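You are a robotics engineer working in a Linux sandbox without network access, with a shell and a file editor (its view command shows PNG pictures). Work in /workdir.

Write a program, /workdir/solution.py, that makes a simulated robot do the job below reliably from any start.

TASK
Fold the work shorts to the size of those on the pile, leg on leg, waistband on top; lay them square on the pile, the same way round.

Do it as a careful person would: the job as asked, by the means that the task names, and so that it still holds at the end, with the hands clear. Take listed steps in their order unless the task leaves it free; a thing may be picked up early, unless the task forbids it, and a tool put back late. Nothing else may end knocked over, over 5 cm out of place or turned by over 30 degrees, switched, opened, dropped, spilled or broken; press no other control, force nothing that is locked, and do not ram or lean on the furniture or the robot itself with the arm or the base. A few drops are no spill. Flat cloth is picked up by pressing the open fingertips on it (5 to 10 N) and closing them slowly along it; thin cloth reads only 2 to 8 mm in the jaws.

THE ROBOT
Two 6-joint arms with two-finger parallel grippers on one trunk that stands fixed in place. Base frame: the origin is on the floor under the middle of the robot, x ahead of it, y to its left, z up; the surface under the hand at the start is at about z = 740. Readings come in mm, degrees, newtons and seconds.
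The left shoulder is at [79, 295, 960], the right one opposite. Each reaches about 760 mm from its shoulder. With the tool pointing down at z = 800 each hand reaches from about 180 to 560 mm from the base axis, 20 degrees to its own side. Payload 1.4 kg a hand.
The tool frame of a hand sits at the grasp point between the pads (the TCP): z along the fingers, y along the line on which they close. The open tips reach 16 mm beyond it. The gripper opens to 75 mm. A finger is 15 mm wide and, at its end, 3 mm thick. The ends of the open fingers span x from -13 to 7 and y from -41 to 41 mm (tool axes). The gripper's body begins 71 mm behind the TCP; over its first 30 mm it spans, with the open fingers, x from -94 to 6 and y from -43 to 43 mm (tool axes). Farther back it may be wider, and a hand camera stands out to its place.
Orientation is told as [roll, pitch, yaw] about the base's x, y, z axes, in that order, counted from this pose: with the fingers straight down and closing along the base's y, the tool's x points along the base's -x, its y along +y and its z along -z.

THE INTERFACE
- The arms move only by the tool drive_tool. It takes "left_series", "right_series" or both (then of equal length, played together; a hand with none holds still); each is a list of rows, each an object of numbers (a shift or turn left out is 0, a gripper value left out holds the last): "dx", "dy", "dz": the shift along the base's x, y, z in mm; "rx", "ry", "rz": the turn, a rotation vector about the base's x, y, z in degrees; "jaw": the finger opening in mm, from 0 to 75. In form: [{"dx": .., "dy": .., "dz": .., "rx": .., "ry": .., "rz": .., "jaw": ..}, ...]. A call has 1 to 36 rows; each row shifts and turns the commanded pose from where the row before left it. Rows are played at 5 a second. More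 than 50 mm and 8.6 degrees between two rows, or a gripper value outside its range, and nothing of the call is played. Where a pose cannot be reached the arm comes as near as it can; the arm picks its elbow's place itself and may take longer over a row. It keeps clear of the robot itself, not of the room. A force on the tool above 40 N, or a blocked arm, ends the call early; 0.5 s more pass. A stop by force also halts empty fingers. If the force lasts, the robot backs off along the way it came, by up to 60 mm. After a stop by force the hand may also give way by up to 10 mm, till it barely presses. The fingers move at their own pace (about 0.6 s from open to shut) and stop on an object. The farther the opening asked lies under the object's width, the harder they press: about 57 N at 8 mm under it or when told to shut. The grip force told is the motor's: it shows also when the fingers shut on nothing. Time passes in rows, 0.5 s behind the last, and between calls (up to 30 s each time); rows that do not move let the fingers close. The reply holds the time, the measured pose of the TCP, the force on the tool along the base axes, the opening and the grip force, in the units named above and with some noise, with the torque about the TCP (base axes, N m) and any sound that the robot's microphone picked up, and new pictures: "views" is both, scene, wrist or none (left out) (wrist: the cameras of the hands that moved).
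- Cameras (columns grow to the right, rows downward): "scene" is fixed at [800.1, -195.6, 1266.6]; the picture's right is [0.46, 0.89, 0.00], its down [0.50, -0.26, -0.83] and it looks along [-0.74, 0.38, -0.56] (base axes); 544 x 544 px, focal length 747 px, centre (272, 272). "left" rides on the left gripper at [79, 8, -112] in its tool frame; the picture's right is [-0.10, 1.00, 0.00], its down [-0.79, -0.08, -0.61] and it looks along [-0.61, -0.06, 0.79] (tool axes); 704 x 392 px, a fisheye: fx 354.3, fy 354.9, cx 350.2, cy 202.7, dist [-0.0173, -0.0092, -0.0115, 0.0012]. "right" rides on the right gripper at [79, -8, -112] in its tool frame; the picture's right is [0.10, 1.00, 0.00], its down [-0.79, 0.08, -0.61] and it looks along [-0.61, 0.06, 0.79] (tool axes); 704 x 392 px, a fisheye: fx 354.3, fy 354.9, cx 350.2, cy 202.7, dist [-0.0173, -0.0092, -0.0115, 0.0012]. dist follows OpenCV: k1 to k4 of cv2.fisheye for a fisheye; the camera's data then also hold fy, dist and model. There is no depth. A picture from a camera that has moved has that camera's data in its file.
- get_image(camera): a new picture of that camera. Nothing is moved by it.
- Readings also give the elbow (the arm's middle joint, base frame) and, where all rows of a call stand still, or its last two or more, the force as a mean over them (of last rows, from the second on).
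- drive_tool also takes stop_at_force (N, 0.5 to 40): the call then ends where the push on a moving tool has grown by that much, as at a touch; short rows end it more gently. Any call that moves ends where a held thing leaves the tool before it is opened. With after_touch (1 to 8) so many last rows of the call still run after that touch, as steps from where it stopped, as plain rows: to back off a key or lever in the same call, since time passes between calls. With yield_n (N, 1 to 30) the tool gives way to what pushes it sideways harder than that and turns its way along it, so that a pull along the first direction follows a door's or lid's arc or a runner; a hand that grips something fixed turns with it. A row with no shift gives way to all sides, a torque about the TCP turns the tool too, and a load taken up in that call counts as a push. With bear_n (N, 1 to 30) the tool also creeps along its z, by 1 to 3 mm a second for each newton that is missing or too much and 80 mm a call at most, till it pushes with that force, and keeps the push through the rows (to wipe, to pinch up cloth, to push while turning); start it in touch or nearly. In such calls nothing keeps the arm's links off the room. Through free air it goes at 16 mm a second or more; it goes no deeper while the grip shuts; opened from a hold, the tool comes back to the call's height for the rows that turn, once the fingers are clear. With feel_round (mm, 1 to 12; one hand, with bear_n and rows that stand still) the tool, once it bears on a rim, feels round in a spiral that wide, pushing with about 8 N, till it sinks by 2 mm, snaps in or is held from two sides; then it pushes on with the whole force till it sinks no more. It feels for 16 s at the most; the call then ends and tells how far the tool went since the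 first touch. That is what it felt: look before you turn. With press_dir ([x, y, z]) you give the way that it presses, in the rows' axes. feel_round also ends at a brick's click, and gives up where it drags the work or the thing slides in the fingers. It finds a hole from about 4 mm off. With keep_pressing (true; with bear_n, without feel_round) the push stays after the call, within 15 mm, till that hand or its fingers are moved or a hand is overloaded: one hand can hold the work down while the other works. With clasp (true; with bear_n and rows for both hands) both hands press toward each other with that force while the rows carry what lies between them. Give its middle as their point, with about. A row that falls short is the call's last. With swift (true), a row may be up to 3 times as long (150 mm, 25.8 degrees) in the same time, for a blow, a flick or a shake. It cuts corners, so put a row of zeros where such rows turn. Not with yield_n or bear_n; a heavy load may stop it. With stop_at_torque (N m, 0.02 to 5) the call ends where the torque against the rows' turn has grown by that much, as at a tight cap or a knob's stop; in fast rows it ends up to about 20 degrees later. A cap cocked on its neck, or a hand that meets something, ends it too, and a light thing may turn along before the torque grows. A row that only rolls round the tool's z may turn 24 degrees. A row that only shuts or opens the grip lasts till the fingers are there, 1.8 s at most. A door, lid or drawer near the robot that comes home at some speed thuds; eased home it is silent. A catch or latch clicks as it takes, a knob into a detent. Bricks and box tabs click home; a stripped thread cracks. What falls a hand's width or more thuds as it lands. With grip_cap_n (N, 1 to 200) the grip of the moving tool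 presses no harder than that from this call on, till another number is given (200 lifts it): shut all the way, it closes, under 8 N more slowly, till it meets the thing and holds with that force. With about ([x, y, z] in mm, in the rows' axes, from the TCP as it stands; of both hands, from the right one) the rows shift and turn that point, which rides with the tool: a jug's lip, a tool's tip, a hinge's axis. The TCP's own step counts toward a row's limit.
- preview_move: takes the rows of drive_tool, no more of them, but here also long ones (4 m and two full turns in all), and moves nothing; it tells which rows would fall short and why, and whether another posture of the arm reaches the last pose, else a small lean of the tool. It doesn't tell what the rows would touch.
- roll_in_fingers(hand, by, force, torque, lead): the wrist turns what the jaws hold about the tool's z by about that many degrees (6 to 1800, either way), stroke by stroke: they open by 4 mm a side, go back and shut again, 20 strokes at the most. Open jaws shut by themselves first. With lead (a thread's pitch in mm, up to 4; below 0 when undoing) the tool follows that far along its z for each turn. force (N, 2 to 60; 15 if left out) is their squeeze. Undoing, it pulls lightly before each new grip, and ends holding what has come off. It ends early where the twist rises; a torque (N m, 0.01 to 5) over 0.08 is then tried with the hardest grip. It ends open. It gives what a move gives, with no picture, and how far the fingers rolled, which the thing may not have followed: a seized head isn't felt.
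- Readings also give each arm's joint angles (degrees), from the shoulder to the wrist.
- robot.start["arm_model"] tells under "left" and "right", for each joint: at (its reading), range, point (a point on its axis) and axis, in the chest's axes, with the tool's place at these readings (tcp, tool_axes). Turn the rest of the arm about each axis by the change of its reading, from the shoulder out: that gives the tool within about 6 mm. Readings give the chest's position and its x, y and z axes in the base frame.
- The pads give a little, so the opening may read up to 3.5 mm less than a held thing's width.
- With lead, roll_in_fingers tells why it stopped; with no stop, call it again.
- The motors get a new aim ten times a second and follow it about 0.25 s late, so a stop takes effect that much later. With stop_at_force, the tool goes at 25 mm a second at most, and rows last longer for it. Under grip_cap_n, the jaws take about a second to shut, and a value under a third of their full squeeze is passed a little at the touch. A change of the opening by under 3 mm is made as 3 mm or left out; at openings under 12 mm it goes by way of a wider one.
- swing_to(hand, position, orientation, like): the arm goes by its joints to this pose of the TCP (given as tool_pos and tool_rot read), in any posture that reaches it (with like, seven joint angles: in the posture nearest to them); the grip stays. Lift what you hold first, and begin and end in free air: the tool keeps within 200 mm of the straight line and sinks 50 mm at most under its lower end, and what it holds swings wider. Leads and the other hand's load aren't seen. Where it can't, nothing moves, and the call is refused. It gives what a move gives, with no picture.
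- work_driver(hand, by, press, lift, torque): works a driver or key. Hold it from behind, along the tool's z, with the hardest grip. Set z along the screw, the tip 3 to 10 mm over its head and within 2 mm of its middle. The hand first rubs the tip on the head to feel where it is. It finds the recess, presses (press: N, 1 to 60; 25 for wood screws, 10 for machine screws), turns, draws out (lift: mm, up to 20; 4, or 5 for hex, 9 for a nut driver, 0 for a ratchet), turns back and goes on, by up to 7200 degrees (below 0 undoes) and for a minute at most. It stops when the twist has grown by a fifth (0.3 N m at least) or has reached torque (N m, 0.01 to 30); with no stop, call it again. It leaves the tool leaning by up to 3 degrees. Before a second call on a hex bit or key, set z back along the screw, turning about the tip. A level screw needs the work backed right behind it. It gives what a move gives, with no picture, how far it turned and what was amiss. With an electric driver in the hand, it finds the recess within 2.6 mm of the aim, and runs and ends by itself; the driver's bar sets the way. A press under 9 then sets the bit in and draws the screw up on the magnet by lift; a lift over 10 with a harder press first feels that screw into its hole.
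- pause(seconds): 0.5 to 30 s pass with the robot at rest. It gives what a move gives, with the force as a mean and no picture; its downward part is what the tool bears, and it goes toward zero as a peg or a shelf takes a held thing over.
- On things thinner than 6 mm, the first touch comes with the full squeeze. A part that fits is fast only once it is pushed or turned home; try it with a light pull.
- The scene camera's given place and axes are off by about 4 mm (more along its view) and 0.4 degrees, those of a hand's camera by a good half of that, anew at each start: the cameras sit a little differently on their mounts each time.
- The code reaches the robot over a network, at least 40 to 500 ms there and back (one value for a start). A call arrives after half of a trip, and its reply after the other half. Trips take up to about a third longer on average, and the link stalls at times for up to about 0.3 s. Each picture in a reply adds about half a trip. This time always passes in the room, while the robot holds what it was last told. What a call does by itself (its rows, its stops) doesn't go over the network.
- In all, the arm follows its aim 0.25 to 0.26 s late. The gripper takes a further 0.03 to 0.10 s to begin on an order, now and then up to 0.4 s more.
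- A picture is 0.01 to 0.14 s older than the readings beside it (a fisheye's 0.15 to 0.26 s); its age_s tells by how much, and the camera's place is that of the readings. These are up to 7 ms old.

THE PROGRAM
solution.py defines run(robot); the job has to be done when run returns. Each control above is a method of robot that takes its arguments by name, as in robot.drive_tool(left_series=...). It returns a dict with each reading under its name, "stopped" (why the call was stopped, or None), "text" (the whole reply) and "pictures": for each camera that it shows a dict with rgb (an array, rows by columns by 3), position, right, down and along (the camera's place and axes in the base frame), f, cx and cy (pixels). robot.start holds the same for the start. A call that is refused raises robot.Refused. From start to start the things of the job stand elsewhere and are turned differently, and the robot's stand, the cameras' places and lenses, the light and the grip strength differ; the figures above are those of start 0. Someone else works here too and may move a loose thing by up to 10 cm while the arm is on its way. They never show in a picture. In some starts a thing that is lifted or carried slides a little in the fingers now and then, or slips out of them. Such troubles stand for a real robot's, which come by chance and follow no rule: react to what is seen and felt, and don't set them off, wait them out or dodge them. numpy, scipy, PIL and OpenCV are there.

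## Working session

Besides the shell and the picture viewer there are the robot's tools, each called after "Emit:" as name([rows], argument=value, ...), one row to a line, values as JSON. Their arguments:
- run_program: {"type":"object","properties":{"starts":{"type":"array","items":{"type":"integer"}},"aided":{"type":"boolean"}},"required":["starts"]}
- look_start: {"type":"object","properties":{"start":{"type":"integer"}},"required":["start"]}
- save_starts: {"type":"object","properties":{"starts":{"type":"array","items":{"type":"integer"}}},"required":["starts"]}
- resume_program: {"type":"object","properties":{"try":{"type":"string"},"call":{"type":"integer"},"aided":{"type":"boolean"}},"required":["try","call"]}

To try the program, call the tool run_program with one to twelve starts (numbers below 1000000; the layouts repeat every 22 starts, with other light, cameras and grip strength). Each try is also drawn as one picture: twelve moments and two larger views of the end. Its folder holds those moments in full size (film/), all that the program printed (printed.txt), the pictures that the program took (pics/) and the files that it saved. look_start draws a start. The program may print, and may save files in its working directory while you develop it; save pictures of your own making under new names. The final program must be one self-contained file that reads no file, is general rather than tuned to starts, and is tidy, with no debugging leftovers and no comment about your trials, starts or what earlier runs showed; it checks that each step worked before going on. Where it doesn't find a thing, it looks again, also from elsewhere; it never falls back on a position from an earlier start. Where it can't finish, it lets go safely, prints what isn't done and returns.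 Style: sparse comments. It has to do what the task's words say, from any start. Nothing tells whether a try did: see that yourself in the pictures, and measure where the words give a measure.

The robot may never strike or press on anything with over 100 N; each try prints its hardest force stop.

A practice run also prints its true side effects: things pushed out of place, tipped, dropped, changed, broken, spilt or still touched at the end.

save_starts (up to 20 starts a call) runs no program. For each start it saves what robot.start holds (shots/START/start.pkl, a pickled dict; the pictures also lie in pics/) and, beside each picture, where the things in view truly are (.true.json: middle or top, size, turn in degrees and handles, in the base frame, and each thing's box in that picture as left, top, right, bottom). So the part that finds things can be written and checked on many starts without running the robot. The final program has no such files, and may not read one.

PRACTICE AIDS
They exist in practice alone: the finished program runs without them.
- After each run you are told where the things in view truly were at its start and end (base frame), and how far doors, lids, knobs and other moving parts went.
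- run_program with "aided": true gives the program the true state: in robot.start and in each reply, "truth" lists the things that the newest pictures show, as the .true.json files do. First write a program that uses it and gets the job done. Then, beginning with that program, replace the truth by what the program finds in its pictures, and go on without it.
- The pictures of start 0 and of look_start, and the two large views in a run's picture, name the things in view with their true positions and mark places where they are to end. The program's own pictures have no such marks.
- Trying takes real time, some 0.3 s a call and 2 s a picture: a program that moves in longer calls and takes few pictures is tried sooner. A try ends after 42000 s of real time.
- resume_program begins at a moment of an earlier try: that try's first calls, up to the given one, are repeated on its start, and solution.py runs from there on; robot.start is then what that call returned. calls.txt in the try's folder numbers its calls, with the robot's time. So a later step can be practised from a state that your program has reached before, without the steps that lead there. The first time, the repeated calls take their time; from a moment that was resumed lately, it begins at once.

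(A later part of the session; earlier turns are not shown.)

View /workdir/tmp/a.png

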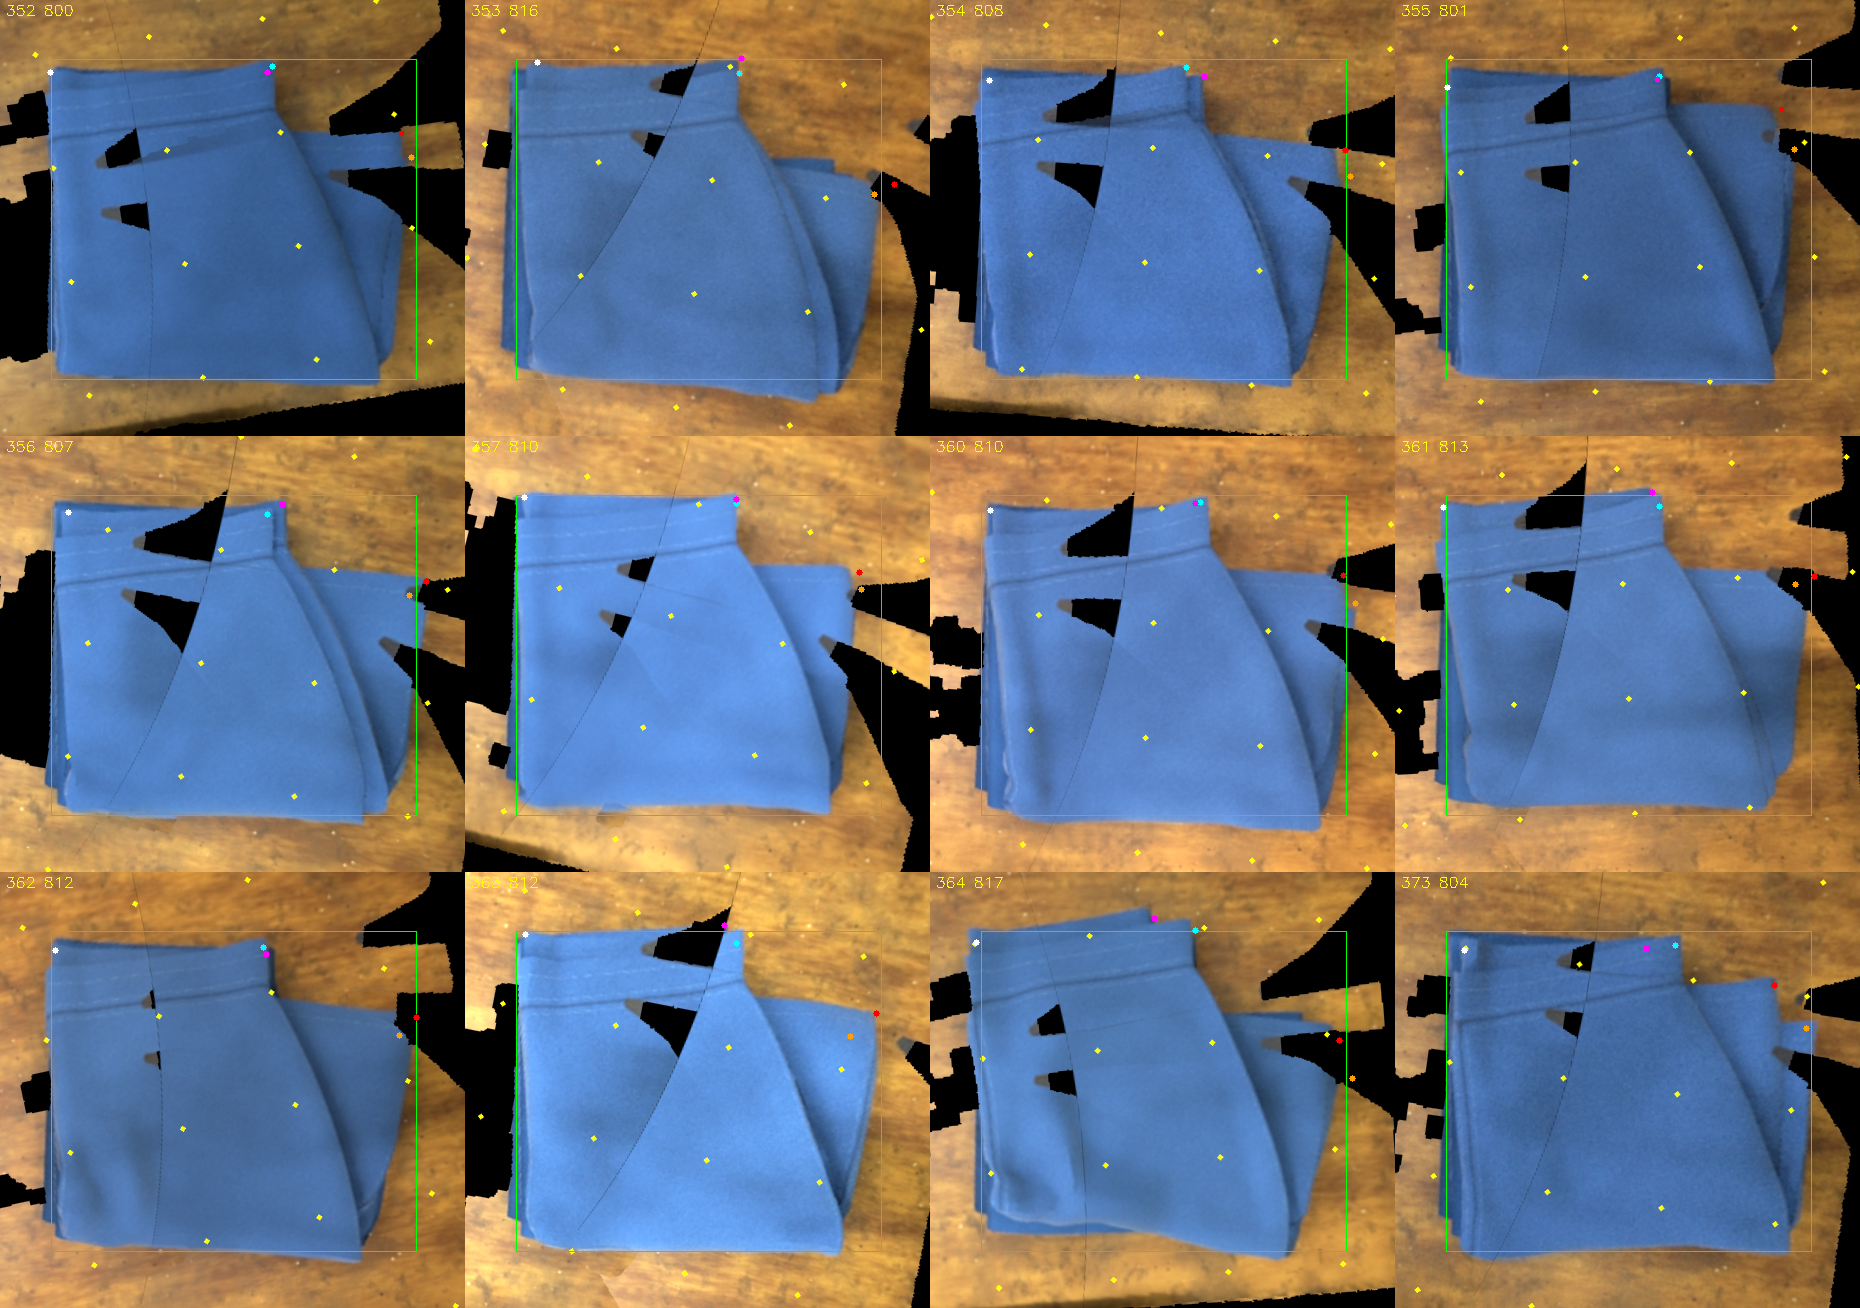

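```bash
cd /workdir && ls && ls src && wc -l src/* && cat fin.sh mk.sh
```

```text
devlib.py
dry.py
ends.py
ends2.py
exp.py
exp_013.py
exp_019.py
exp_C.py
exp_half.py
exp_hem.py
exp_main.py
fin.sh
geo.py
kin.py
mk.sh
mont.py
off.py
pics
relv.py
rep.sh
runs
sheet.py
shots
solution.py
solution_041.py
src
src_v1
src_v10
src_v2
src_v3
src_v4
src_v5
src_v6
src_v7
src_v8
src_v9
start0
t1.py
t10.py
t11.py
t12.py
t13.py
t14.py
t15.py
t16.py
t17.py
t18.py
t19.py
t2.py
t20.py
t21.py
t22.py
t23.py
t24.py
t25.py
t26.py
t27.py
t28.py
t29.py
t3.py
t30.py
t31.py
t32.py
t33.py
t34.py
t35.py
t36.py
t37.py
t38.py
t39.py
t4.py
t40.py
t41.py
t42.py
t43.py
t44.py
t45.py
t46.py
t47.py
t48.py
t49.py
t5.py
t50.py
t51.py
t52.py
t53.py
t54.py
t55.py
t55b.py
t56.py
t57.py
t58.py
t59.py
t6.py
t60.py
t61.py
t62.py
t63.py
t64.py
t65.py
t66.py
t67.py
t68.py
t69.py
t7.py
t8.py
t9.py
tmp
a_head.py
b_arm.py
c_vision.py
d_shape.py
dev.py
e_job.py
   67 src/a_head.py
  315 src/b_arm.py
  201 src/c_vision.py
  150 src/d_shape.py
   67 src/dev.py
  466 src/e_job.py
 1266 total
cat src/[a-e]_*.py > solution.py; python3 -m pyflakes solution.py 2>/dev/null; wc -l solution.py; date
cat src/[a-e]_*.py src/dev.py exp.py > solution.py; date
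```

```bash
cd /workdir && cp -r src src_v11 && cat src/a_*.py src/b_*.py
```

```text
"""Folds the work shorts leg on leg, then across, and lays them on the pile."""
from contextlib import suppress
from itertools import islice

import cv2
import numpy as np
from scipy import ndimage
from scipy.optimize import least_squares, minimize
from scipy.spatial import cKDTree
from scipy.spatial.transform import Rotation

HANDS = ("left", "right")
TABLE = 740.0
TIP = 16.0
OPEN = 75.0
DOWN = np.diag([-1.0, 1.0, -1.0])
UP = np.array([0.0, 0.0, 1.0])


class Trouble(Exception):
    """The job cannot go on."""


class Again(Trouble):
    """A step came to nothing and left the hands empty; it may be begun anew."""


def turn(vector):
    return cv2.Rodrigues(np.radians(np.asarray(vector, float)))[0]


def turn_vector(matrix):
    return np.degrees(Rotation.from_matrix(matrix).as_rotvec())


def aim(yaw=0.0, lean=0.0, roll=0.0):
    """Tool axes: fingers leaning out toward yaw; the tips stay level unless rolled."""
    angles = np.stack(np.broadcast_arrays(yaw, roll, np.negative(lean)), axis=-1)
    return Rotation.from_euler("ZXY", angles, degrees=True).as_matrix() @ DOWN


def angles_of(axes):
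    yaw, roll, back = Rotation.from_matrix(axes @ DOWN).as_euler("ZXY", True)
    return np.array([yaw, -back, roll])


def spin(angle):
    return turn([0, 0, angle])[:2, :2]


def heading(vector):
    return np.degrees(np.arctan2(vector[1], vector[0]))


def wrap(angle):
    return (angle + 180) % 360 - 180


def from_beam(points):
    """Distance from the beam that carries the arms."""
    return np.linalg.norm(np.maximum(np.abs(points - [0, 0, 829]) - [160, 440, 39], 0), axis=-1)


def raised(poses, rise):
    return {hand: (place + rise * UP, axes) for hand, (place, axes) in poses.items()}


class Arm:
    """Kinematics of one arm; places are those of the point between the fingertips."""

    JOINTS = [0, 1, 3, 4, 5, 6]
    SQUARE = np.array([0.0, 0.0, 90.0, 90.0, 90.0, 0.0])
    MIDDLE = np.array([0.0, 20.0, 95.0, 65.0, 90.0, 0.0])
    STIFFNESS = np.radians([80.0, 80.0, 80.0, 10.0, 10.0, 10.0])

    def __init__(self, hand, start):
        model = start["arm_model"][hand]
        origin, axes = np.array(start["chest position"]), np.array(start["chest axes"])
        self.hand = hand
        self.limits = np.array(model["range"])[self.JOINTS].T + [[2], [-2]]
        self.zero = np.array(model["at"])[self.JOINTS]
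        self.points = origin + np.array(model["point"])[self.JOINTS] @ axes
        self.axes = np.array(model["axis"])[self.JOINTS] @ axes
        self.axes /= np.linalg.norm(self.axes, axis=1, keepdims=True)
        self.tool = Rotation.from_matrix((np.array(model["tool_axes"]) @ axes).T).as_matrix()
        self.tip = origin + np.array(model["tcp"]) @ axes + TIP * self.tool[:, 2]
        self.tip, self.tool, self.points, self.axes = self.links(self.SQUARE)
        self.zero = self.SQUARE
        self.base = self.points[0, :2]
        self.middle_jacobian = self.chain(self.MIDDLE)[2][:3]
        self.set_offsets(np.zeros(6))
        self.wall, self.shut = -np.inf, False
        self.read(start)
        self.reset()

    def set_offsets(self, offsets):
        """Errors of the joint readings; the tool's place reads true in the middle of the arm's range."""
        (p0, r0, _), (p1, r1, _) = self.chain(self.MIDDLE), self.chain(self.MIDDLE + offsets)
        self.offsets, self.shift = offsets, p0 - p1 - TIP * (r0 - r1)[:, 2]

    def read(self, reply):
        self.q = np.array(reply[self.hand + "_joint angles"])[self.JOINTS]
        axes = Rotation.from_euler("xyz", reply[self.hand + "_tool_rot"], degrees=True).as_matrix() @ DOWN
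        self.reading = reply[self.hand + "_tool_pos"] + TIP * axes[:, 2], axes
        self.width = reply[self.hand + "_width"]

    def holds(self, least=1.0):
        return self.shut and self.width > least

    def reset(self):
        self.goal, self.command, self.lead = self.q.copy(), self.q.copy(), np.zeros(6)
        self.push = np.zeros(3)

    def links(self, q):
        rot, shift, points, axes = np.eye(3), np.zeros(3), [], []
        for point, axis, angle in zip(self.points, self.axes, q - self.zero):
            points.append(rot @ point + shift)
            axes.append(rot @ axis)
            step = turn(axis * angle)
            shift = shift + rot @ (point - step @ point)
            rot = rot @ step
        return rot @ self.tip + shift, rot @ self.tool, np.array(points), np.array(axes)

    def chain(self, q):
        tip, tool, points, axes = self.links(q)
        return tip, tool, np.vstack([np.cross(axes, tip - points).T, axes.T])

    def true_chain(self, q):
        """The true pose at these readings, and how it changes with the offsets."""
        tip, tool, jacobian = self.chain(q + self.offsets)
        jacobian[:3] -= self.middle_jacobian
        return tip + self.shift, tool, jacobian

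    def pose(self):
        return self.true_chain(self.q)[:2]

    def aimed(self):
        return self.true_chain(self.goal)[:2]

    def solve(self, place, axes):
        """Joint readings for each of these tool axes at a place, and the room left to their limits."""
        shoulder, elbow, wrist = self.points[1:4]
        cross = np.r_[self.points[5, :2], self.points[4, 2]]
        turned = np.reshape(axes, (-1, 3, 3)) @ self.tool.T
        x, y, z = (place - self.shift + turned @ (cross - self.tip) - np.r_[self.base, shoulder[2]]).T
        sweep = np.arctan2(y, x)
        local = Rotation.from_rotvec(np.outer(-sweep, UP)) * Rotation.from_matrix(turned)
        pitch, side, twist = local.as_euler("YXZ").T
        drop = (wrist - cross)[2] * np.exp(1j * pitch)
        span = z + 1j * (np.hypot(x, y) + self.base[0] - shoulder[0]) + drop
        upper, fore = [v[2] + 1j * v[0] for v in (elbow - shoulder, wrist - elbow)]
        a, b, c = abs(upper), abs(fore), np.abs(span)
        lift = np.angle(span / upper) - np.arccos(np.clip((a * a + c * c - b * b) / (2 * a * c), -1, 1))
        bend = np.angle(span / fore) + np.arccos(np.clip((b * b + c * c - a * a) / (2 * b * c), -1, 1))
        senses = self.axes.sum(axis=1).round()
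        turns = np.c_[sweep, lift, bend - lift, pitch - bend, side, twist] - senses * np.radians(self.offsets)
        q = self.SQUARE + senses * np.degrees(turns)
        span = upper * np.exp(1j * turns[:, 1]) + fore * np.exp(1j * (turns[:, 1] + turns[:, 2]))
        out = (span.imag + shoulder[0] - self.base[0]) * np.exp(1j * turns[:, 0])
        to_beam = from_beam(np.c_[out.real, out.imag, span.real] + np.r_[self.base, shoulder[2]])
        to_wall = self.base[1] + y + np.minimum(drop.imag * np.sin(sweep), 0) - self.wall
        room = np.c_[q - self.limits[0], self.limits[1] - q, (a + b - 1 - c) / 2, c - 60,
                     (to_beam - 56) / 2, (to_wall - 100) / 3]
        return q, room.min(axis=1)

    @staticmethod
    def hand_balls(place, axes, width):
        half = width / 2
        balls = np.array([[84, 0, -144, 26], [-42, 0, -178, 42], [-42, 0, -130, 40]] + [
            [x, side * y, z, r] for side in (1, -1)
            for x, y, z, r in ([-5, 30 + 0.45 * half, -85, 20], [-78, 35 + 0.7 * half, -90, 14], [-4, half, -12, 18])])
        return place + balls[:, :3] @ np.swapaxes(axes, -1, -2), balls[:, 3], balls[:, 2] < -50

    def clearance(self, place, axes, width, table=TABLE):
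        """Room between the hand and the robot's beam, the arm's foot or the table."""
        centres, radii, high = self.hand_balls(place, axes, width)
        foot = np.linalg.norm(centres[..., :2] - self.base, axis=-1) - np.where(centres[..., 2] > 850, 85, 0)
        below = np.where(high, centres[..., 2] - table + 8, np.inf)
        return np.min(np.min([from_beam(centres), foot, below], axis=0) - radii, axis=-1)

    def balls(self, q, width):
        tip, tool, points, _ = self.links(q)
        centres, radii, _ = self.hand_balls(tip, tool, width)
        bones = np.linspace(points[1:4], points[2:5], 8).reshape(-1, 3)
        return np.vstack([centres, bones]), np.r_[radii, np.full(len(bones), 38)]

    def poses_like(self, place, yaw, lean, roll=0.0, width=0.0, costs=(1.0, 1.0, 1.0), rise=0.0):
        """Reachable tool axes at this place with their joint readings, nearest to the given angles first."""
        steps = np.arange(-60, 61, 4.0), np.arange(-39, 82, 3.0) - 3 * round(lean / 3), np.arange(-48, 49, 6.0)
        more = np.stack(np.meshgrid(*[s if c else [0.0] for s, c in zip(steps, costs)]), axis=-1).reshape(-1, 3)
        axes = aim(*(more[np.argsort(np.linalg.norm(more * costs, axis=1))] + [yaw, lean, roll]).T)
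        good = True
        for spot in (place + rise * UP, place)[not rise:]:
            joints, room = self.solve(spot, axes)
            good &= (room > 5) & (self.clearance(spot, axes, width) > 8)
        for tool, q in zip(axes[good], joints[good]):
            # The robot keeps clear of itself by its command, which lies lower while the hand presses.
            if all(self.clearance(*self.links(self.pushing(q, -force * UP))[:2], width, table=0) > 1 for force in (0, 12)):
                yield tool, q

    def pose_like(self, place, *angles, **options):
        place = np.asarray(place, float)
        for axes, _ in self.poses_like(place, *angles, **options):
            return place, axes
        raise Trouble(f"the {self.hand} hand cannot reach {np.round(place)}")

    def joints_for(self, place, axes):
        """Joint readings for a pose; where that is out of reach, the tool turns as little as it must."""
        q, room = self.solve(np.asarray(place, float), axes)
        if room[0] < 0:
            q, _ = self.solve(*self.pose_like(place, *angles_of(axes)))
        return q[0]

    def lag(self, q):
        """How far friction keeps each joint behind its command; it grows with the weight carried."""
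        tip, _, points, _ = self.links(q)
        arm, hand = np.linalg.norm(np.diff([points[1, :2], points[3, :2], tip[:2]], axis=0), axis=1)
        return np.array([0.35, arm / 380, 0.85, 0.55 + hand / 300, 0.65, 0.65])

    def pushing(self, q, force):
        return q + self.chain(q)[2][:3].T @ force / 1000 / self.STIFFNESS

    def row_to(self, q, push):
        """The row that takes the joints to q, led through their friction and pushing with a force."""
        if np.any(q != self.goal):
            lag = self.lag(q)
            self.lead = np.clip(self.lead + 4 * (q - self.goal), -lag, lag)
        command = self.pushing(q, push) + self.lead
        (p0, r0, _), (p1, r1, _) = self.chain(self.command), self.chain(command)
        self.goal, self.command, self.push = q, command, push
        return np.r_[p1 - TIP * r1[:, 2] - p0 + TIP * r0[:, 2], turn_vector(r1 @ r0.T)]


class Body:
    def __init__(self, robot):
        self.robot = robot
        self.arms = {hand: Arm(hand, robot.start) for hand in HANDS}
        self.reply = robot.start

    def gap(self, joints, width=0.0):
        """Room between the two arms at these joint readings."""
        (a, size_a), (b, size_b) = [self.arms[hand].balls(joints[hand], width) for hand in HANDS]
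        return np.min(np.linalg.norm(a[:, None] - b, axis=2) - size_a[:, None] - size_b)

    def pair_like(self, left, right, **options):
        """Poses near two wishes (place and angles); the left hand turns as far as the room between the arms needs."""
        pose = self.arms["right"].pose_like(*right, **options)
        beside = self.arms["right"].joints_for(*pose)
        for axes, q in islice(self.arms["left"].poses_like(*left, **options), 600):
            if self.gap({"left": q, "right": beside}) > 54:
                return {"left": (left[0], axes), "right": pose}
        return {"left": self.arms["left"].pose_like(*left, **options), "right": pose}

    def read(self, reply):
        self.reply = reply
        for arm in self.arms.values():
            arm.read(reply)

    def drive(self, series, **options):
        self.read(self.robot.drive_tool(**{hand + "_series": rows for hand, rows in series.items()}, **options))
        if not self.reply["stopped"] and "out of reach" not in self.reply["text"]:
            return True
        for hand in HANDS if self.reply["stopped"] else series:
            self.arms[hand].reset()
            if not self.reply["stopped"]:
                self.stay(hand)
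        return False

    def stay(self, hand):
        """Makes the measured pose the commanded one, as a stop does."""
        with suppress(self.robot.Refused):
            self.robot.swing_to(hand=hand, position=self.reply[hand + "_tool_pos"], orientation=self.reply[hand + "_tool_rot"],
                                like=self.reply[hand + "_joint angles"])

    def send(self, paths, push, jaw=None, views="none", rest=0):
        """Drives joint paths of equal length; tells whether they ran to their end."""
        steps = {}
        for hand, path in paths.items():
            arm = self.arms[hand]
            forces = np.linspace(arm.push, push[hand], len(path) + 1)[1:]
            steps[hand] = np.array([arm.row_to(q, force) for q, force in zip(path, forces)])
        sizes = [np.maximum(np.linalg.norm(s[:, :3], axis=1) / 49, np.linalg.norm(s[:, 3:], axis=1) / 8.5)
                 for s in steps.values()]
        parts = np.maximum(np.ceil(np.max(sizes, axis=0)), 1).astype(int)
        series = {}
        for hand, rows in steps.items():
            rows = np.vstack([np.repeat(rows / parts[:, None], parts, axis=0), np.zeros((rest, 6))])
            series[hand] = [dict(zip(("dx", "dy", "dz", "rx", "ry", "rz"), row)) for row in rows.tolist()]
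            if jaw is not None:
                series[hand][0]["jaw"] = float(jaw)
        total = parts.sum() + rest
        return all(self.drive({hand: rows[i:i + 36] for hand, rows in series.items()},
                              views=views if i + 36 >= total else "none") for i in range(0, total, 36))

    def play(self, paths, push=None, **options):
        """Plays joint paths to their end while the hands' push goes over to the given force."""
        if any(self.arms[hand].true_chain(q)[0][2] < TABLE - 12 for hand, path in paths.items() for q in path):
            raise Trouble("a planned move would run into the table")
        push = {hand: self.arms[hand].push if push is None else push for hand in paths}
        for _ in range(3):
            if self.send(paths, push, **options):
                return
            if self.reply["stopped"] and "left the tool" not in self.reply["stopped"]:
                raise Trouble(self.reply["stopped"])
            away = sum(np.abs(np.array(path) - self.arms[hand].q).sum(axis=1) for hand, path in paths.items())
            paths = {hand: path[min(away.argmin() + 1, len(path) - 1):] for hand, path in paths.items()
                     if not self.near_enough(hand, path[-1])}
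            if not paths:
                return
        raise Trouble("the arms fall short of a planned move")

    def near_enough(self, hand, goal):
        """Whether an arm that can go no farther has all but arrived."""
        arm = self.arms[hand]
        stuck = f"{hand} hand out of reach" in self.reply["text"]
        return stuck and np.linalg.norm(arm.pose()[0] - arm.true_chain(goal)[0]) < 25

    def move(self, *stages, step=25.0, **options):
        """Straight moves of the fingertips through stages, each a dict of hand: (place, axes)."""
        paths = {hand: [arm.goal] for hand, arm in self.arms.items() if any(hand in stage for stage in stages)}
        for stage in stages:
            legs, count = {}, 1
            for hand, path in paths.items():
                arm = self.arms[hand]
                end = arm.joints_for(*stage[hand]) if hand in stage else path[-1]
                (p0, r0, _), (p1, r1, _) = arm.true_chain(path[-1]), arm.true_chain(end)
                legs[hand] = np.r_[path[-1], p0], np.r_[end, p1]
                count = max(count, int(max(np.linalg.norm(p1 - p0) / step, np.linalg.norm(turn_vector(r1 @ r0.T)) / 6.5)) + 1)
            for hand, leg in legs.items():
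                for state in np.linspace(*leg, count + 1)[1:]:
                    q, room = self.arms[hand].solve(state[6:], self.arms[hand].true_chain(state[:6])[1])
                    paths[hand].append(q[0] if room[0] >= 0 else state[:6])
        self.play({hand: path[1:] for hand, path in paths.items()}, **options)

    def swing(self, goals, **options):
        """A move by the joints, for free air."""
        ends = {hand: self.arms[hand].joints_for(*pose) for hand, pose in goals.items()}
        count = 1
        for hand, end in ends.items():
            arm = self.arms[hand]
            poses = [arm.chain(q) for q in np.linspace(arm.goal, end, 5)]
            for a, b in zip(poses, poses[1:]):
                size = max(np.linalg.norm(b[0] - a[0]) / 42, np.linalg.norm(turn_vector(b[1] @ a[1].T)) / 7.5)
                count = max(count, int(4 * size) + 1)
        self.play({h: np.linspace(self.arms[h].goal, end, count + 1)[1:] for h, end in ends.items()}, **options)

    def settle(self, hands, within=3.0):
        """Leads joints that friction has left short of their goal the rest of the way."""
        arms = [self.arms[hand] for hand in hands]
        if all(np.linalg.norm(arm.pose()[0] - arm.aimed()[0]) < within for arm in arms):
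            return
        for arm in arms:
            short = arm.goal - arm.q
            wanted = np.where(short * arm.lead > 0, arm.lead + short, 0.8 * np.sign(short) * arm.lag(arm.q))
            arm.lead = np.where(np.abs(short) > 0.2, wanted, arm.lead)
        self.play({arm.hand: [arm.goal] for arm in arms})

    def press(self, hands, force):
        self.play({hand: [self.arms[hand].goal] * 3 for hand in hands}, push=-force * UP)

    def jaws(self, hands, widths, tries=3):
        for hand in hands:
            self.arms[hand].shut = widths[-1] == 0
        for _ in range(tries):
            if self.drive({hand: [{"jaw": float(width)} for width in widths] for hand in hands}):
                return True
            widths = widths[-1:]
        return False

    def let_go(self):
        """Sets down what the hands hold, opens them and lifts them clear."""
        holding = [arm for arm in self.arms.values() if arm.holds()]
        if holding:
            balls = [arm.hand_balls(*arm.pose(), arm.width) for arm in holding]
            drop = max(min((centres[:, 2] - radii).min() for centres, radii, _ in balls) - TABLE - 40, 0)
            self.drive({arm.hand: [{"dz": -float(drop) / 15}] * 15 for arm in holding}, stop_at_force=25)
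        self.jaws(HANDS, [40])
        low = [hand for hand, arm in self.arms.items() if arm.pose()[0][2] < TABLE + 150]
        if low:
            self.drive({hand: [{"dz": 20}] * 6 for hand in low})
```

```bash
cd /workdir && cat src/c_*.py src/d_*.py
```

```text
class Shot:
    """A picture with its camera; a hand's camera is kept relative to the tool."""

    TILE, MARGIN = 510, 50

    def __init__(self, picture, arm=None):
        self.rgb, self.lens, self.arm = picture["rgb"], picture, arm
        self.axes = Rotation.from_matrix(np.array([picture["right"], picture["down"], picture["along"]]).T).as_matrix()
        self.place = np.array(picture["position"], float)
        if arm:
            tip, tool = arm.reading
            self.q = arm.q.copy()
            self.mount = tool.T @ (self.place - tip), tool.T @ self.axes
            self.place, self.axes = self.expected()
        red, green, blue = np.moveaxis(cv2.GaussianBlur(self.rgb.astype(np.float32), (0, 0), 0.8), -1, 0)
        hue = (blue - red) / (blue + red + 25)
        self.cloth = (hue > 0.13) & (green > red + 3)
        self.wood = (hue < -0.25) & (red > green + 8)
        self.bare = (hue < -0.1) & (red > blue + 22) & (red > green + 5) | self.wood
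        self.hue = hue

    def expected(self):
        tip, tool = self.arm.true_chain(self.q)[:2]
        return tip + tool @ self.mount[0], tool @ self.mount[1]

    def bent(self, angle):
        return angle * np.polyval(np.r_[self.lens["dist"][::-1], 1], angle ** 2)

    def pixels(self, points):
        lens, local = self.lens, (points - self.place) @ self.axes
        if "dist" in lens:
            radius = np.hypot(local[..., 0], local[..., 1]) + 1e-9
            angle = np.arctan2(radius, local[..., 2])
            scale = np.where(angle < 1.02, self.bent(angle), 9) / radius
        else:
            scale = 1 / np.maximum(local[..., 2], 1)
        return local[..., :2] * scale[..., None] * [lens["f"], lens.get("fy", lens["f"])] + [lens["cx"], lens["cy"]] - 0.5

    def from_above(self, layer, grid, height):
        maps = self.pixels(np.dstack([grid, np.full(grid.shape[:2], height)])).astype(np.float32)
        return cv2.remap(layer.astype(np.float32), np.clip(maps, -9, 2000), None, cv2.INTER_LINEAR)

    def grain(self, wood, corner, cell):
        """The marks on one tile of the table: strength, place and look of each."""
        side = np.arange(-self.MARGIN, self.TILE + self.MARGIN) * cell
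        grid = np.dstack(np.meshgrid(side, side, indexing="ij")) + corner
        if self.from_above(wood, grid[::8, ::8], TABLE).sum() < 20:
            return []
        wood = cv2.erode((self.from_above(wood, grid, TABLE) > 0.99).astype(np.float32), np.ones((7, 7)))
        shade = np.log(self.from_above(self.rgb[..., :2].mean(axis=2), grid, TABLE) + 10)
        total, weight = (cv2.GaussianBlur(layer, (0, 0), 14 / cell) for layer in (shade * wood, wood))
        grain = np.clip(128 + 500 * (shade - total / (weight + 1e-6)) * wood, 0, 255).astype(np.uint8)
        inner = cv2.erode(wood, np.ones((9, 9))) * np.pad(np.ones((self.TILE, self.TILE)), self.MARGIN)
        keys, looks = cv2.SIFT_create(1000, contrastThreshold=0.02).detectAndCompute(grain, inner.astype(np.uint8))
        return [np.r_[key.response, np.array(key.pt[::-1]) * cell + grid[0, 0], TABLE, looks[i]]
                for i, key in enumerate(keys)]

    def find_marks(self):
        """Grain marks of the table, as rays in the camera's axes."""
        rise = self.place[2] - TABLE
        cell = np.clip(1.2 * rise / self.lens["f"], 0.6, 1.3)
        wood = ndimage.binary_closing(self.wood, iterations=2)
        corners = np.arange(-1.5, 1) * self.TILE * cell
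        marks = np.reshape([mark for x in corners for y in corners
                            for mark in self.grain(wood, self.place[:2] + [x, y], cell)], (-1, 132))
        marks = marks[np.abs(marks[:, 1:3] - self.place[:2]).max(axis=1) < min(2.6 * rise, 750)]
        marks = marks[np.argsort(-marks[:, 0])[:1500]]
        rays = (marks[:, 1:4] - self.place) @ self.axes
        self.rays, self.looks = rays / np.linalg.norm(rays, axis=1, keepdims=True), marks[:, 4:].astype(np.float32)


def on_table(rays, place, axes, height=TABLE):
    rays = rays @ axes.T
    return place + rays * ((height - place[2]) / np.minimum(rays[:, 2:], -0.02))


def shared_marks(a, b):
    if min(len(a.rays), len(b.rays)) < 8:
        return None
    spots_a, spots_b = (on_table(s.rays, s.place, s.axes)[:, :2] for s in (a, b))
    unlike = (a.looks ** 2).sum(1)[:, None] + (b.looks ** 2).sum(1) - 2 * a.looks @ b.looks.T
    best = unlike.argmin(axis=1)
    two = np.partition(unlike, 1, axis=1)[:, :2]
    i = np.flatnonzero((two[:, 0] < 0.72 * two[:, 1]) & (np.linalg.norm(spots_a - spots_b[best], axis=1) < 200))
    i = i[np.unique(np.round(spots_b[best[i]]), axis=0, return_index=True)[1]]
    if len(i) < 8:
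        return None
    _, agree = cv2.estimateAffine2D(spots_a[i], spots_b[best[i]], ransacReprojThreshold=6.0)
    i = i[agree.ravel() > 0]
    if len(i) < 8:
        return None
    i = i[::len(i) // 40 + 1]
    return a.rays[i], b.rays[best[i]]


def mark_terms(shot, rays):
    """Where the rays meet the table, how that changes with the camera's pose, and a pixel's size there."""
    spots = on_table(rays, shot.place, shot.axes)
    reach = spots - shot.place
    slide = np.zeros((len(rays), 2, 3))
    slide[:, :, :2], slide[:, :, 2] = np.eye(2), -reach[:, :2] / reach[:, 2:]
    change = np.concatenate([slide, np.radians(np.cross(reach[:, None], slide))], axis=2)
    return spots[:, :2], change, (reach ** 2).sum(axis=1) / -reach[:, 2] / shot.lens["f"]


def adjust(shots, links, arms=()):
    """Fits these shots' poses and these arms' joint offsets, so that shared marks coincide."""
    column = {id(thing): slice(6 * i, 6 * i + 6) for i, thing in enumerate([*shots, *arms])}
    told = {id(shot): (shot.place, shot.axes) for shot in shots}
    leeway = np.array([0.7, 0.6, 2.0, 5.0, 2.0, 3.0])
    size = 6 * len(column)
    for scale in (60, 20, 6, 2, 1, 1):
        normal, pull = np.zeros((size, size)), np.zeros(size)

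        def add(miss, *parts):
            parts = [(column[id(thing)], jac) for thing, jac in parts if id(thing) in column]
            for i, first in parts:
                pull[i] += first.T @ miss
                for j, second in parts:
                    normal[i, j] += first.T @ second

        for a, b, rays_a, rays_b in links:
            (spots_a, jac_a, pixel_a), (spots_b, jac_b, pixel_b) = mark_terms(a, rays_a), mark_terms(b, rays_b)
            weight = 1 / np.hypot(np.hypot(pixel_a, pixel_b), np.linalg.norm(spots_a - spots_b, axis=1) / scale)
            weight = 1.5 * np.repeat(weight, 2)[:, None]
            add((spots_a - spots_b).ravel() * weight[:, 0], (a, jac_a.reshape(-1, 6) * weight), (b, -jac_b.reshape(-1, 6) * weight))
        trust = np.diag([1 / 3, 1 / 3, 1 / 3, 2.5, 2.5, 2.5])
        for shot in shots:
            place, axes = shot.expected() if shot.arm else told[id(shot)]
            parts = [(shot, trust)]
            if shot.arm:
                tip, _, jacobian = shot.arm.true_chain(shot.q)
                jacobian[:3] = np.radians(jacobian[:3] + np.cross(jacobian[3:].T, place - tip).T)
                parts.append((shot.arm, -trust @ jacobian))
            add(trust @ np.r_[shot.place - place, turn_vector(shot.axes @ axes.T)], *parts)
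        for arm in arms:
            add(arm.offsets / leeway, (arm, np.diag(1 / leeway)))
        step = -np.linalg.solve(normal, pull)
        for shot in shots:
            change = step[column[id(shot)]]
            shot.place, shot.axes = shot.place + change[:3], turn(change[3:]) @ shot.axes
        for arm in arms:
            arm.set_offsets(arm.offsets + step[column[id(arm)]])


class Eyes:
    """Ties all pictures, and with them both arms, to the grain of the table."""

    def __init__(self, body):
        self.body, self.anchors = body, []

    def shots(self, reply=None):
        shots = [Shot(picture, self.body.arms.get(name)) for name, picture in (reply or self.body.reply)["pictures"].items()]
        for shot in shots:
            shot.find_marks()
        return shots

    def calibrate(self, shots):
        pairs = [(a, b, shared_marks(a, b)) for i, a in enumerate(shots) for b in shots[:i]]
        links = [(a, b, *marks) for a, b, marks in pairs if marks]
        adjust(shots, links, self.body.arms.values())
        self.anchors = [shot for shot in shots if sum(len(link[2]) for link in links if shot in link[:2]) > 40]

    def locate(self, shot):
        pairs = [(other, shared_marks(shot, other)) for other in self.anchors]
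        links = [(shot, other, *marks) for other, marks in pairs if marks]
        adjust([shot], links)
        return shot


CELL = 2.0
GRID = np.dstack(np.meshgrid(np.arange(60, 950, CELL), np.arange(-950, 700, CELL), indexing="ij"))


def cloth_map(shots, height=TABLE + 4):
    """For each cell of the table, how blue it looks, and whether it was seen at all."""
    votes, total = np.zeros(GRID.shape[:2]), np.zeros(GRID.shape[:2])
    for shot in shots:
        clear = cv2.morphologyEx((shot.cloth | shot.bare).astype(np.uint8), cv2.MORPH_CLOSE, np.ones((7, 7)))
        clear = cv2.erode(cv2.morphologyEx(clear, cv2.MORPH_OPEN, np.ones((9, 9))), np.ones((5, 5)))
        layers = shot.from_above(np.dstack([clear * np.clip((shot.hue + 0.08) / 0.3, -1, 1), clear]), GRID, height)
        rise = shot.place[2] - height
        far = ((GRID - shot.place[:2]) ** 2).sum(axis=2) + rise ** 2
        weight = (rise ** 2 / far) ** 3 * (shot.lens["f"] / max(rise, 250)) ** 2
        votes += weight * layers[..., 0]
        total += weight * layers[..., 1]
    seen = total > 0.004
    return np.where(seen, votes / np.maximum(total, 1e-9), 0), seen


def table_end(shots):
    """The y at which the wood ends on the right; a wall may stand there."""
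    grid = GRID[100:370:3, GRID[0, :, 1] < -500]
    steps = 0
    for shot in shots:
        hue, seen = np.moveaxis(shot.from_above(np.dstack([shot.hue, shot.hue < -0.03]), grid, TABLE), -1, 0)
        hue, seen = ndimage.uniform_filter1d(hue, 7), ndimage.minimum_filter1d(seen, 7) > 0.99
        steps = steps + (np.clip(hue[:, :-8] - hue[:, 8:], -0.1, 0.1) * seen[:, :-8] * seen[:, 8:]).sum(axis=0)
    return grid[0, 4 + np.argmax(ndimage.gaussian_filter1d(steps, 3)), 1] if steps.max() > 7 else -np.inf


def border(piece, bare):
    return GRID[(piece & ndimage.binary_dilation(bare)) | (bare & ndimage.binary_dilation(piece))]


def patches(blue, seen):
    """Each piece of cloth, largest first: its cells, and the seen points of its outline."""
    mask = (blue > 0).astype(np.uint8)
    cores, count = ndimage.label(cv2.distanceTransform(mask, cv2.DIST_L2, 5) > 35 / CELL)
    if not count:
        return []
    away, nearest = ndimage.distance_transform_edt(cores == 0, return_indices=True)
    owner = cores[tuple(nearest)] * mask * (away < 70 / CELL)
    found = [(GRID[owner == label], border(owner == label, seen & (blue <= 0))) for label in range(1, count + 1)]
    return sorted(found, key=lambda piece: -len(piece[0]))


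class Frame:
    """Axes on the table: u runs toward the waistband, v to its left."""

    def __init__(self, origin, yaw):
        self.origin, self.yaw = np.array(origin, float), float(yaw)

    def world(self, points):
        return self.origin + np.asarray(points, float) @ spin(self.yaw).T

    def local(self, points):
        return (np.asarray(points, float)[..., :2] - self.origin) @ spin(self.yaw)

    def at(self, u, v, height=0.0):
        return np.r_[self.world([u, v]), TABLE + height]


class Shorts:
    """The shorts lying open; the frame starts midway between the hems."""

    def __init__(self, cells, rim):
        self.flat = False
        if len(rim) < 500:
            return
        frame, even = self.mirror_line(cells.mean(axis=0), rim)
        u, v = frame.local(cells).T
        if u[np.abs(v) < 10].sum() < 0:
            frame.yaw = wrap(frame.yaw + 180)
        u, v = frame.local(rim).T
        hems, waist = u[(u < u.min() + 25) & (np.abs(v) > 60)], u[(u > u.max() - 30) & (np.abs(v) < 120)]
        middle = u[np.abs(v) < 5]
        if even < 0.5 or not (len(hems) and len(waist) and len(middle)):
            return
        hem = np.median(hems)
        self.flat, self.frame = True, Frame(frame.world([hem, 0]), frame.yaw)
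        self.rim, self.length, self.crotch = self.frame.local(rim), np.median(waist) - hem, middle.min() - hem
        rows = [(u, np.abs(self.rim[np.abs(self.rim[:, 0] - u) < 6, 1])) for u in np.arange(15, self.length - 12, 10)]
        self.sides = np.array([(u, np.median(v[v > v.max() - 25])) for u, v in rows if len(v)])

    @staticmethod
    def mirror_line(centre, rim):
        """The line about which the rim is most alike, and the share of it that has a mirror image."""
        tree, few = cKDTree(rim), rim[::4]

        def lopsided(x):
            frame = Frame(centre + spin(x[0]) @ [0, x[1]], x[0])
            return tree.query(frame.world(frame.local(few) * [1, -1]))[0]

        yaw = min(np.arange(-90, 90, 3.0), key=lambda a: np.minimum(lopsided([a, 0]), 30).mean())
        best = minimize(lambda x: np.log1p((lopsided(x) / 3) ** 2).mean(), [yaw, 0], method="Nelder-Mead",
                        options={"initial_simplex": [[yaw, 0], [yaw + 2, 0], [yaw, 6]], "xatol": 0.05}).x
        return Frame(centre + spin(best[0]) @ [0, best[1]], best[0]), np.mean(lopsided(best) < 8)

    def half_width(self, u):
        return np.interp(u, *self.sides.T)

    def between_legs(self, u):
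        """Middle and width of the gap between the legs."""
        v = self.rim[(np.abs(self.rim[:, 0] - u) < 8) & (np.abs(self.rim[:, 1]) < 100), 1]
        return (v.mean(), 2 * v.std()) if len(v) > 8 else (0.0, 0.0)


def fit_outline(outline, rim, frame):
    """The frame near the given one that lays a known outline on the seen rim, and the share that fits."""
    tree, rim = cKDTree(outline), rim[::3]
    x = np.r_[frame.origin, frame.yaw]
    for scale in (25, 4):
        fit = least_squares(lambda x: tree.query(Frame(x[:2], x[2]).local(rim))[0], x, loss="cauchy",
                            f_scale=scale, x_scale=[1, 1, 0.2], max_nfev=40)
        x = fit.x
    return Frame(x[:2], x[2]), np.mean(fit.fun < 15)


class Pile:
    """The pile as folded shorts; the frame starts where the cross fold meets the centre seam."""

    def __init__(self, shorts, shots, centre, earlier=None):
        self.shorts, self.width, self.centre = shorts, shorts.half_width(0), centre
        self.length, self.height = (earlier.length, earlier.height) if earlier else (0.58 * shorts.length, TABLE + 20)
        self.found = False
        centres = [cells.mean(axis=0) for cells, _ in patches(*cloth_map(shots, self.height))]
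        if centres:
            self.centre = min(centres, key=lambda other: np.linalg.norm(other - centre))
            sights = self.sights(shots)
            self.found = len(sights[0]) > 100 and self.fit(sights, 1 if earlier else 40) > (0.45 if earlier else 0.8)

    def fit(self, sights, size_leeway):
        """Fits place, turn, length and height to the rim; gives the share of its round that matches."""
        def misses(x):
            self.centre, (self.length, self.height) = x[:2].copy(), x[3:]
            self.frame = Frame(Frame(x[:2], x[2]).world([-self.length / 2, self.width / 2]), wrap(x[2]))
            return np.minimum(*(self.beyond(self.rim(sights, height)) for height in (TABLE + 4, self.height)))

        def refined(x, leeway, scale):
            return least_squares(misses, x, bounds=(x - leeway, x + leeway), loss="cauchy", f_scale=scale,
                                 x_scale=[1, 1, 0.3, 1, 1], max_nfev=40)

        seeds = [np.r_[self.centre, yaw, self.length, self.height] for yaw in range(-180, 180, 45)]
        rough = min((refined(seed, [120, 120, 40, 1, 1], 12) for seed in seeds), key=lambda result: result.cost)
        close = np.abs(misses(refined(rough.x, [30, 30, 15, size_leeway, size_leeway], 3).x)) < 10
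        around = heading((self.rim(sights, self.height)[close] - self.centre).T)
        return len(np.unique(around // 10)) / 36 if close.mean() > 0.75 else 0

    def sights(self, shots):
        """Points of the cloth's rim near the pile, each with the camera that saw it."""
        points, cameras = [], []
        for shot in shots:
            blue, seen = cloth_map([shot], self.height)
            rim = border(blue > 0, seen & (blue <= 0))
            rim = rim[np.linalg.norm(rim - self.centre, axis=1) < 250][::3]
            points.append(np.c_[rim, np.full(len(rim), self.height)])
            cameras.append(np.tile(shot.place, (len(rim), 1)))
        return np.vstack(points), np.vstack(cameras)

    @staticmethod
    def rim(sights, height):
        points, cameras = sights
        return (cameras + (points - cameras) * (height - cameras[:, 2:]) / (points - cameras)[:, 2:])[:, :2]

    def beyond(self, points):
        """How far points lie outside the pile's outline."""
        u, v = self.frame.local(points).T
        legs = self.shorts.length - self.length
        return np.minimum(np.max([-u, u - self.length, v, -v - self.shorts.half_width(legs + u)], axis=0),
                          np.max([-u, u - legs, v, -v - self.shorts.half_width(legs - u)], axis=0))

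    def overhang(self, shots):
        """How far cloth on top of the pile reaches beyond its near, far, left and right edges."""
        points = self.frame.local(self.rim(self.sights(shots), self.height + 20))
        if len(points) < 100:
            return None
        (near, right), (far, left) = np.percentile(points, [2, 98], axis=0)
        return np.array([-near, far - self.length, left, -right - self.width])
```

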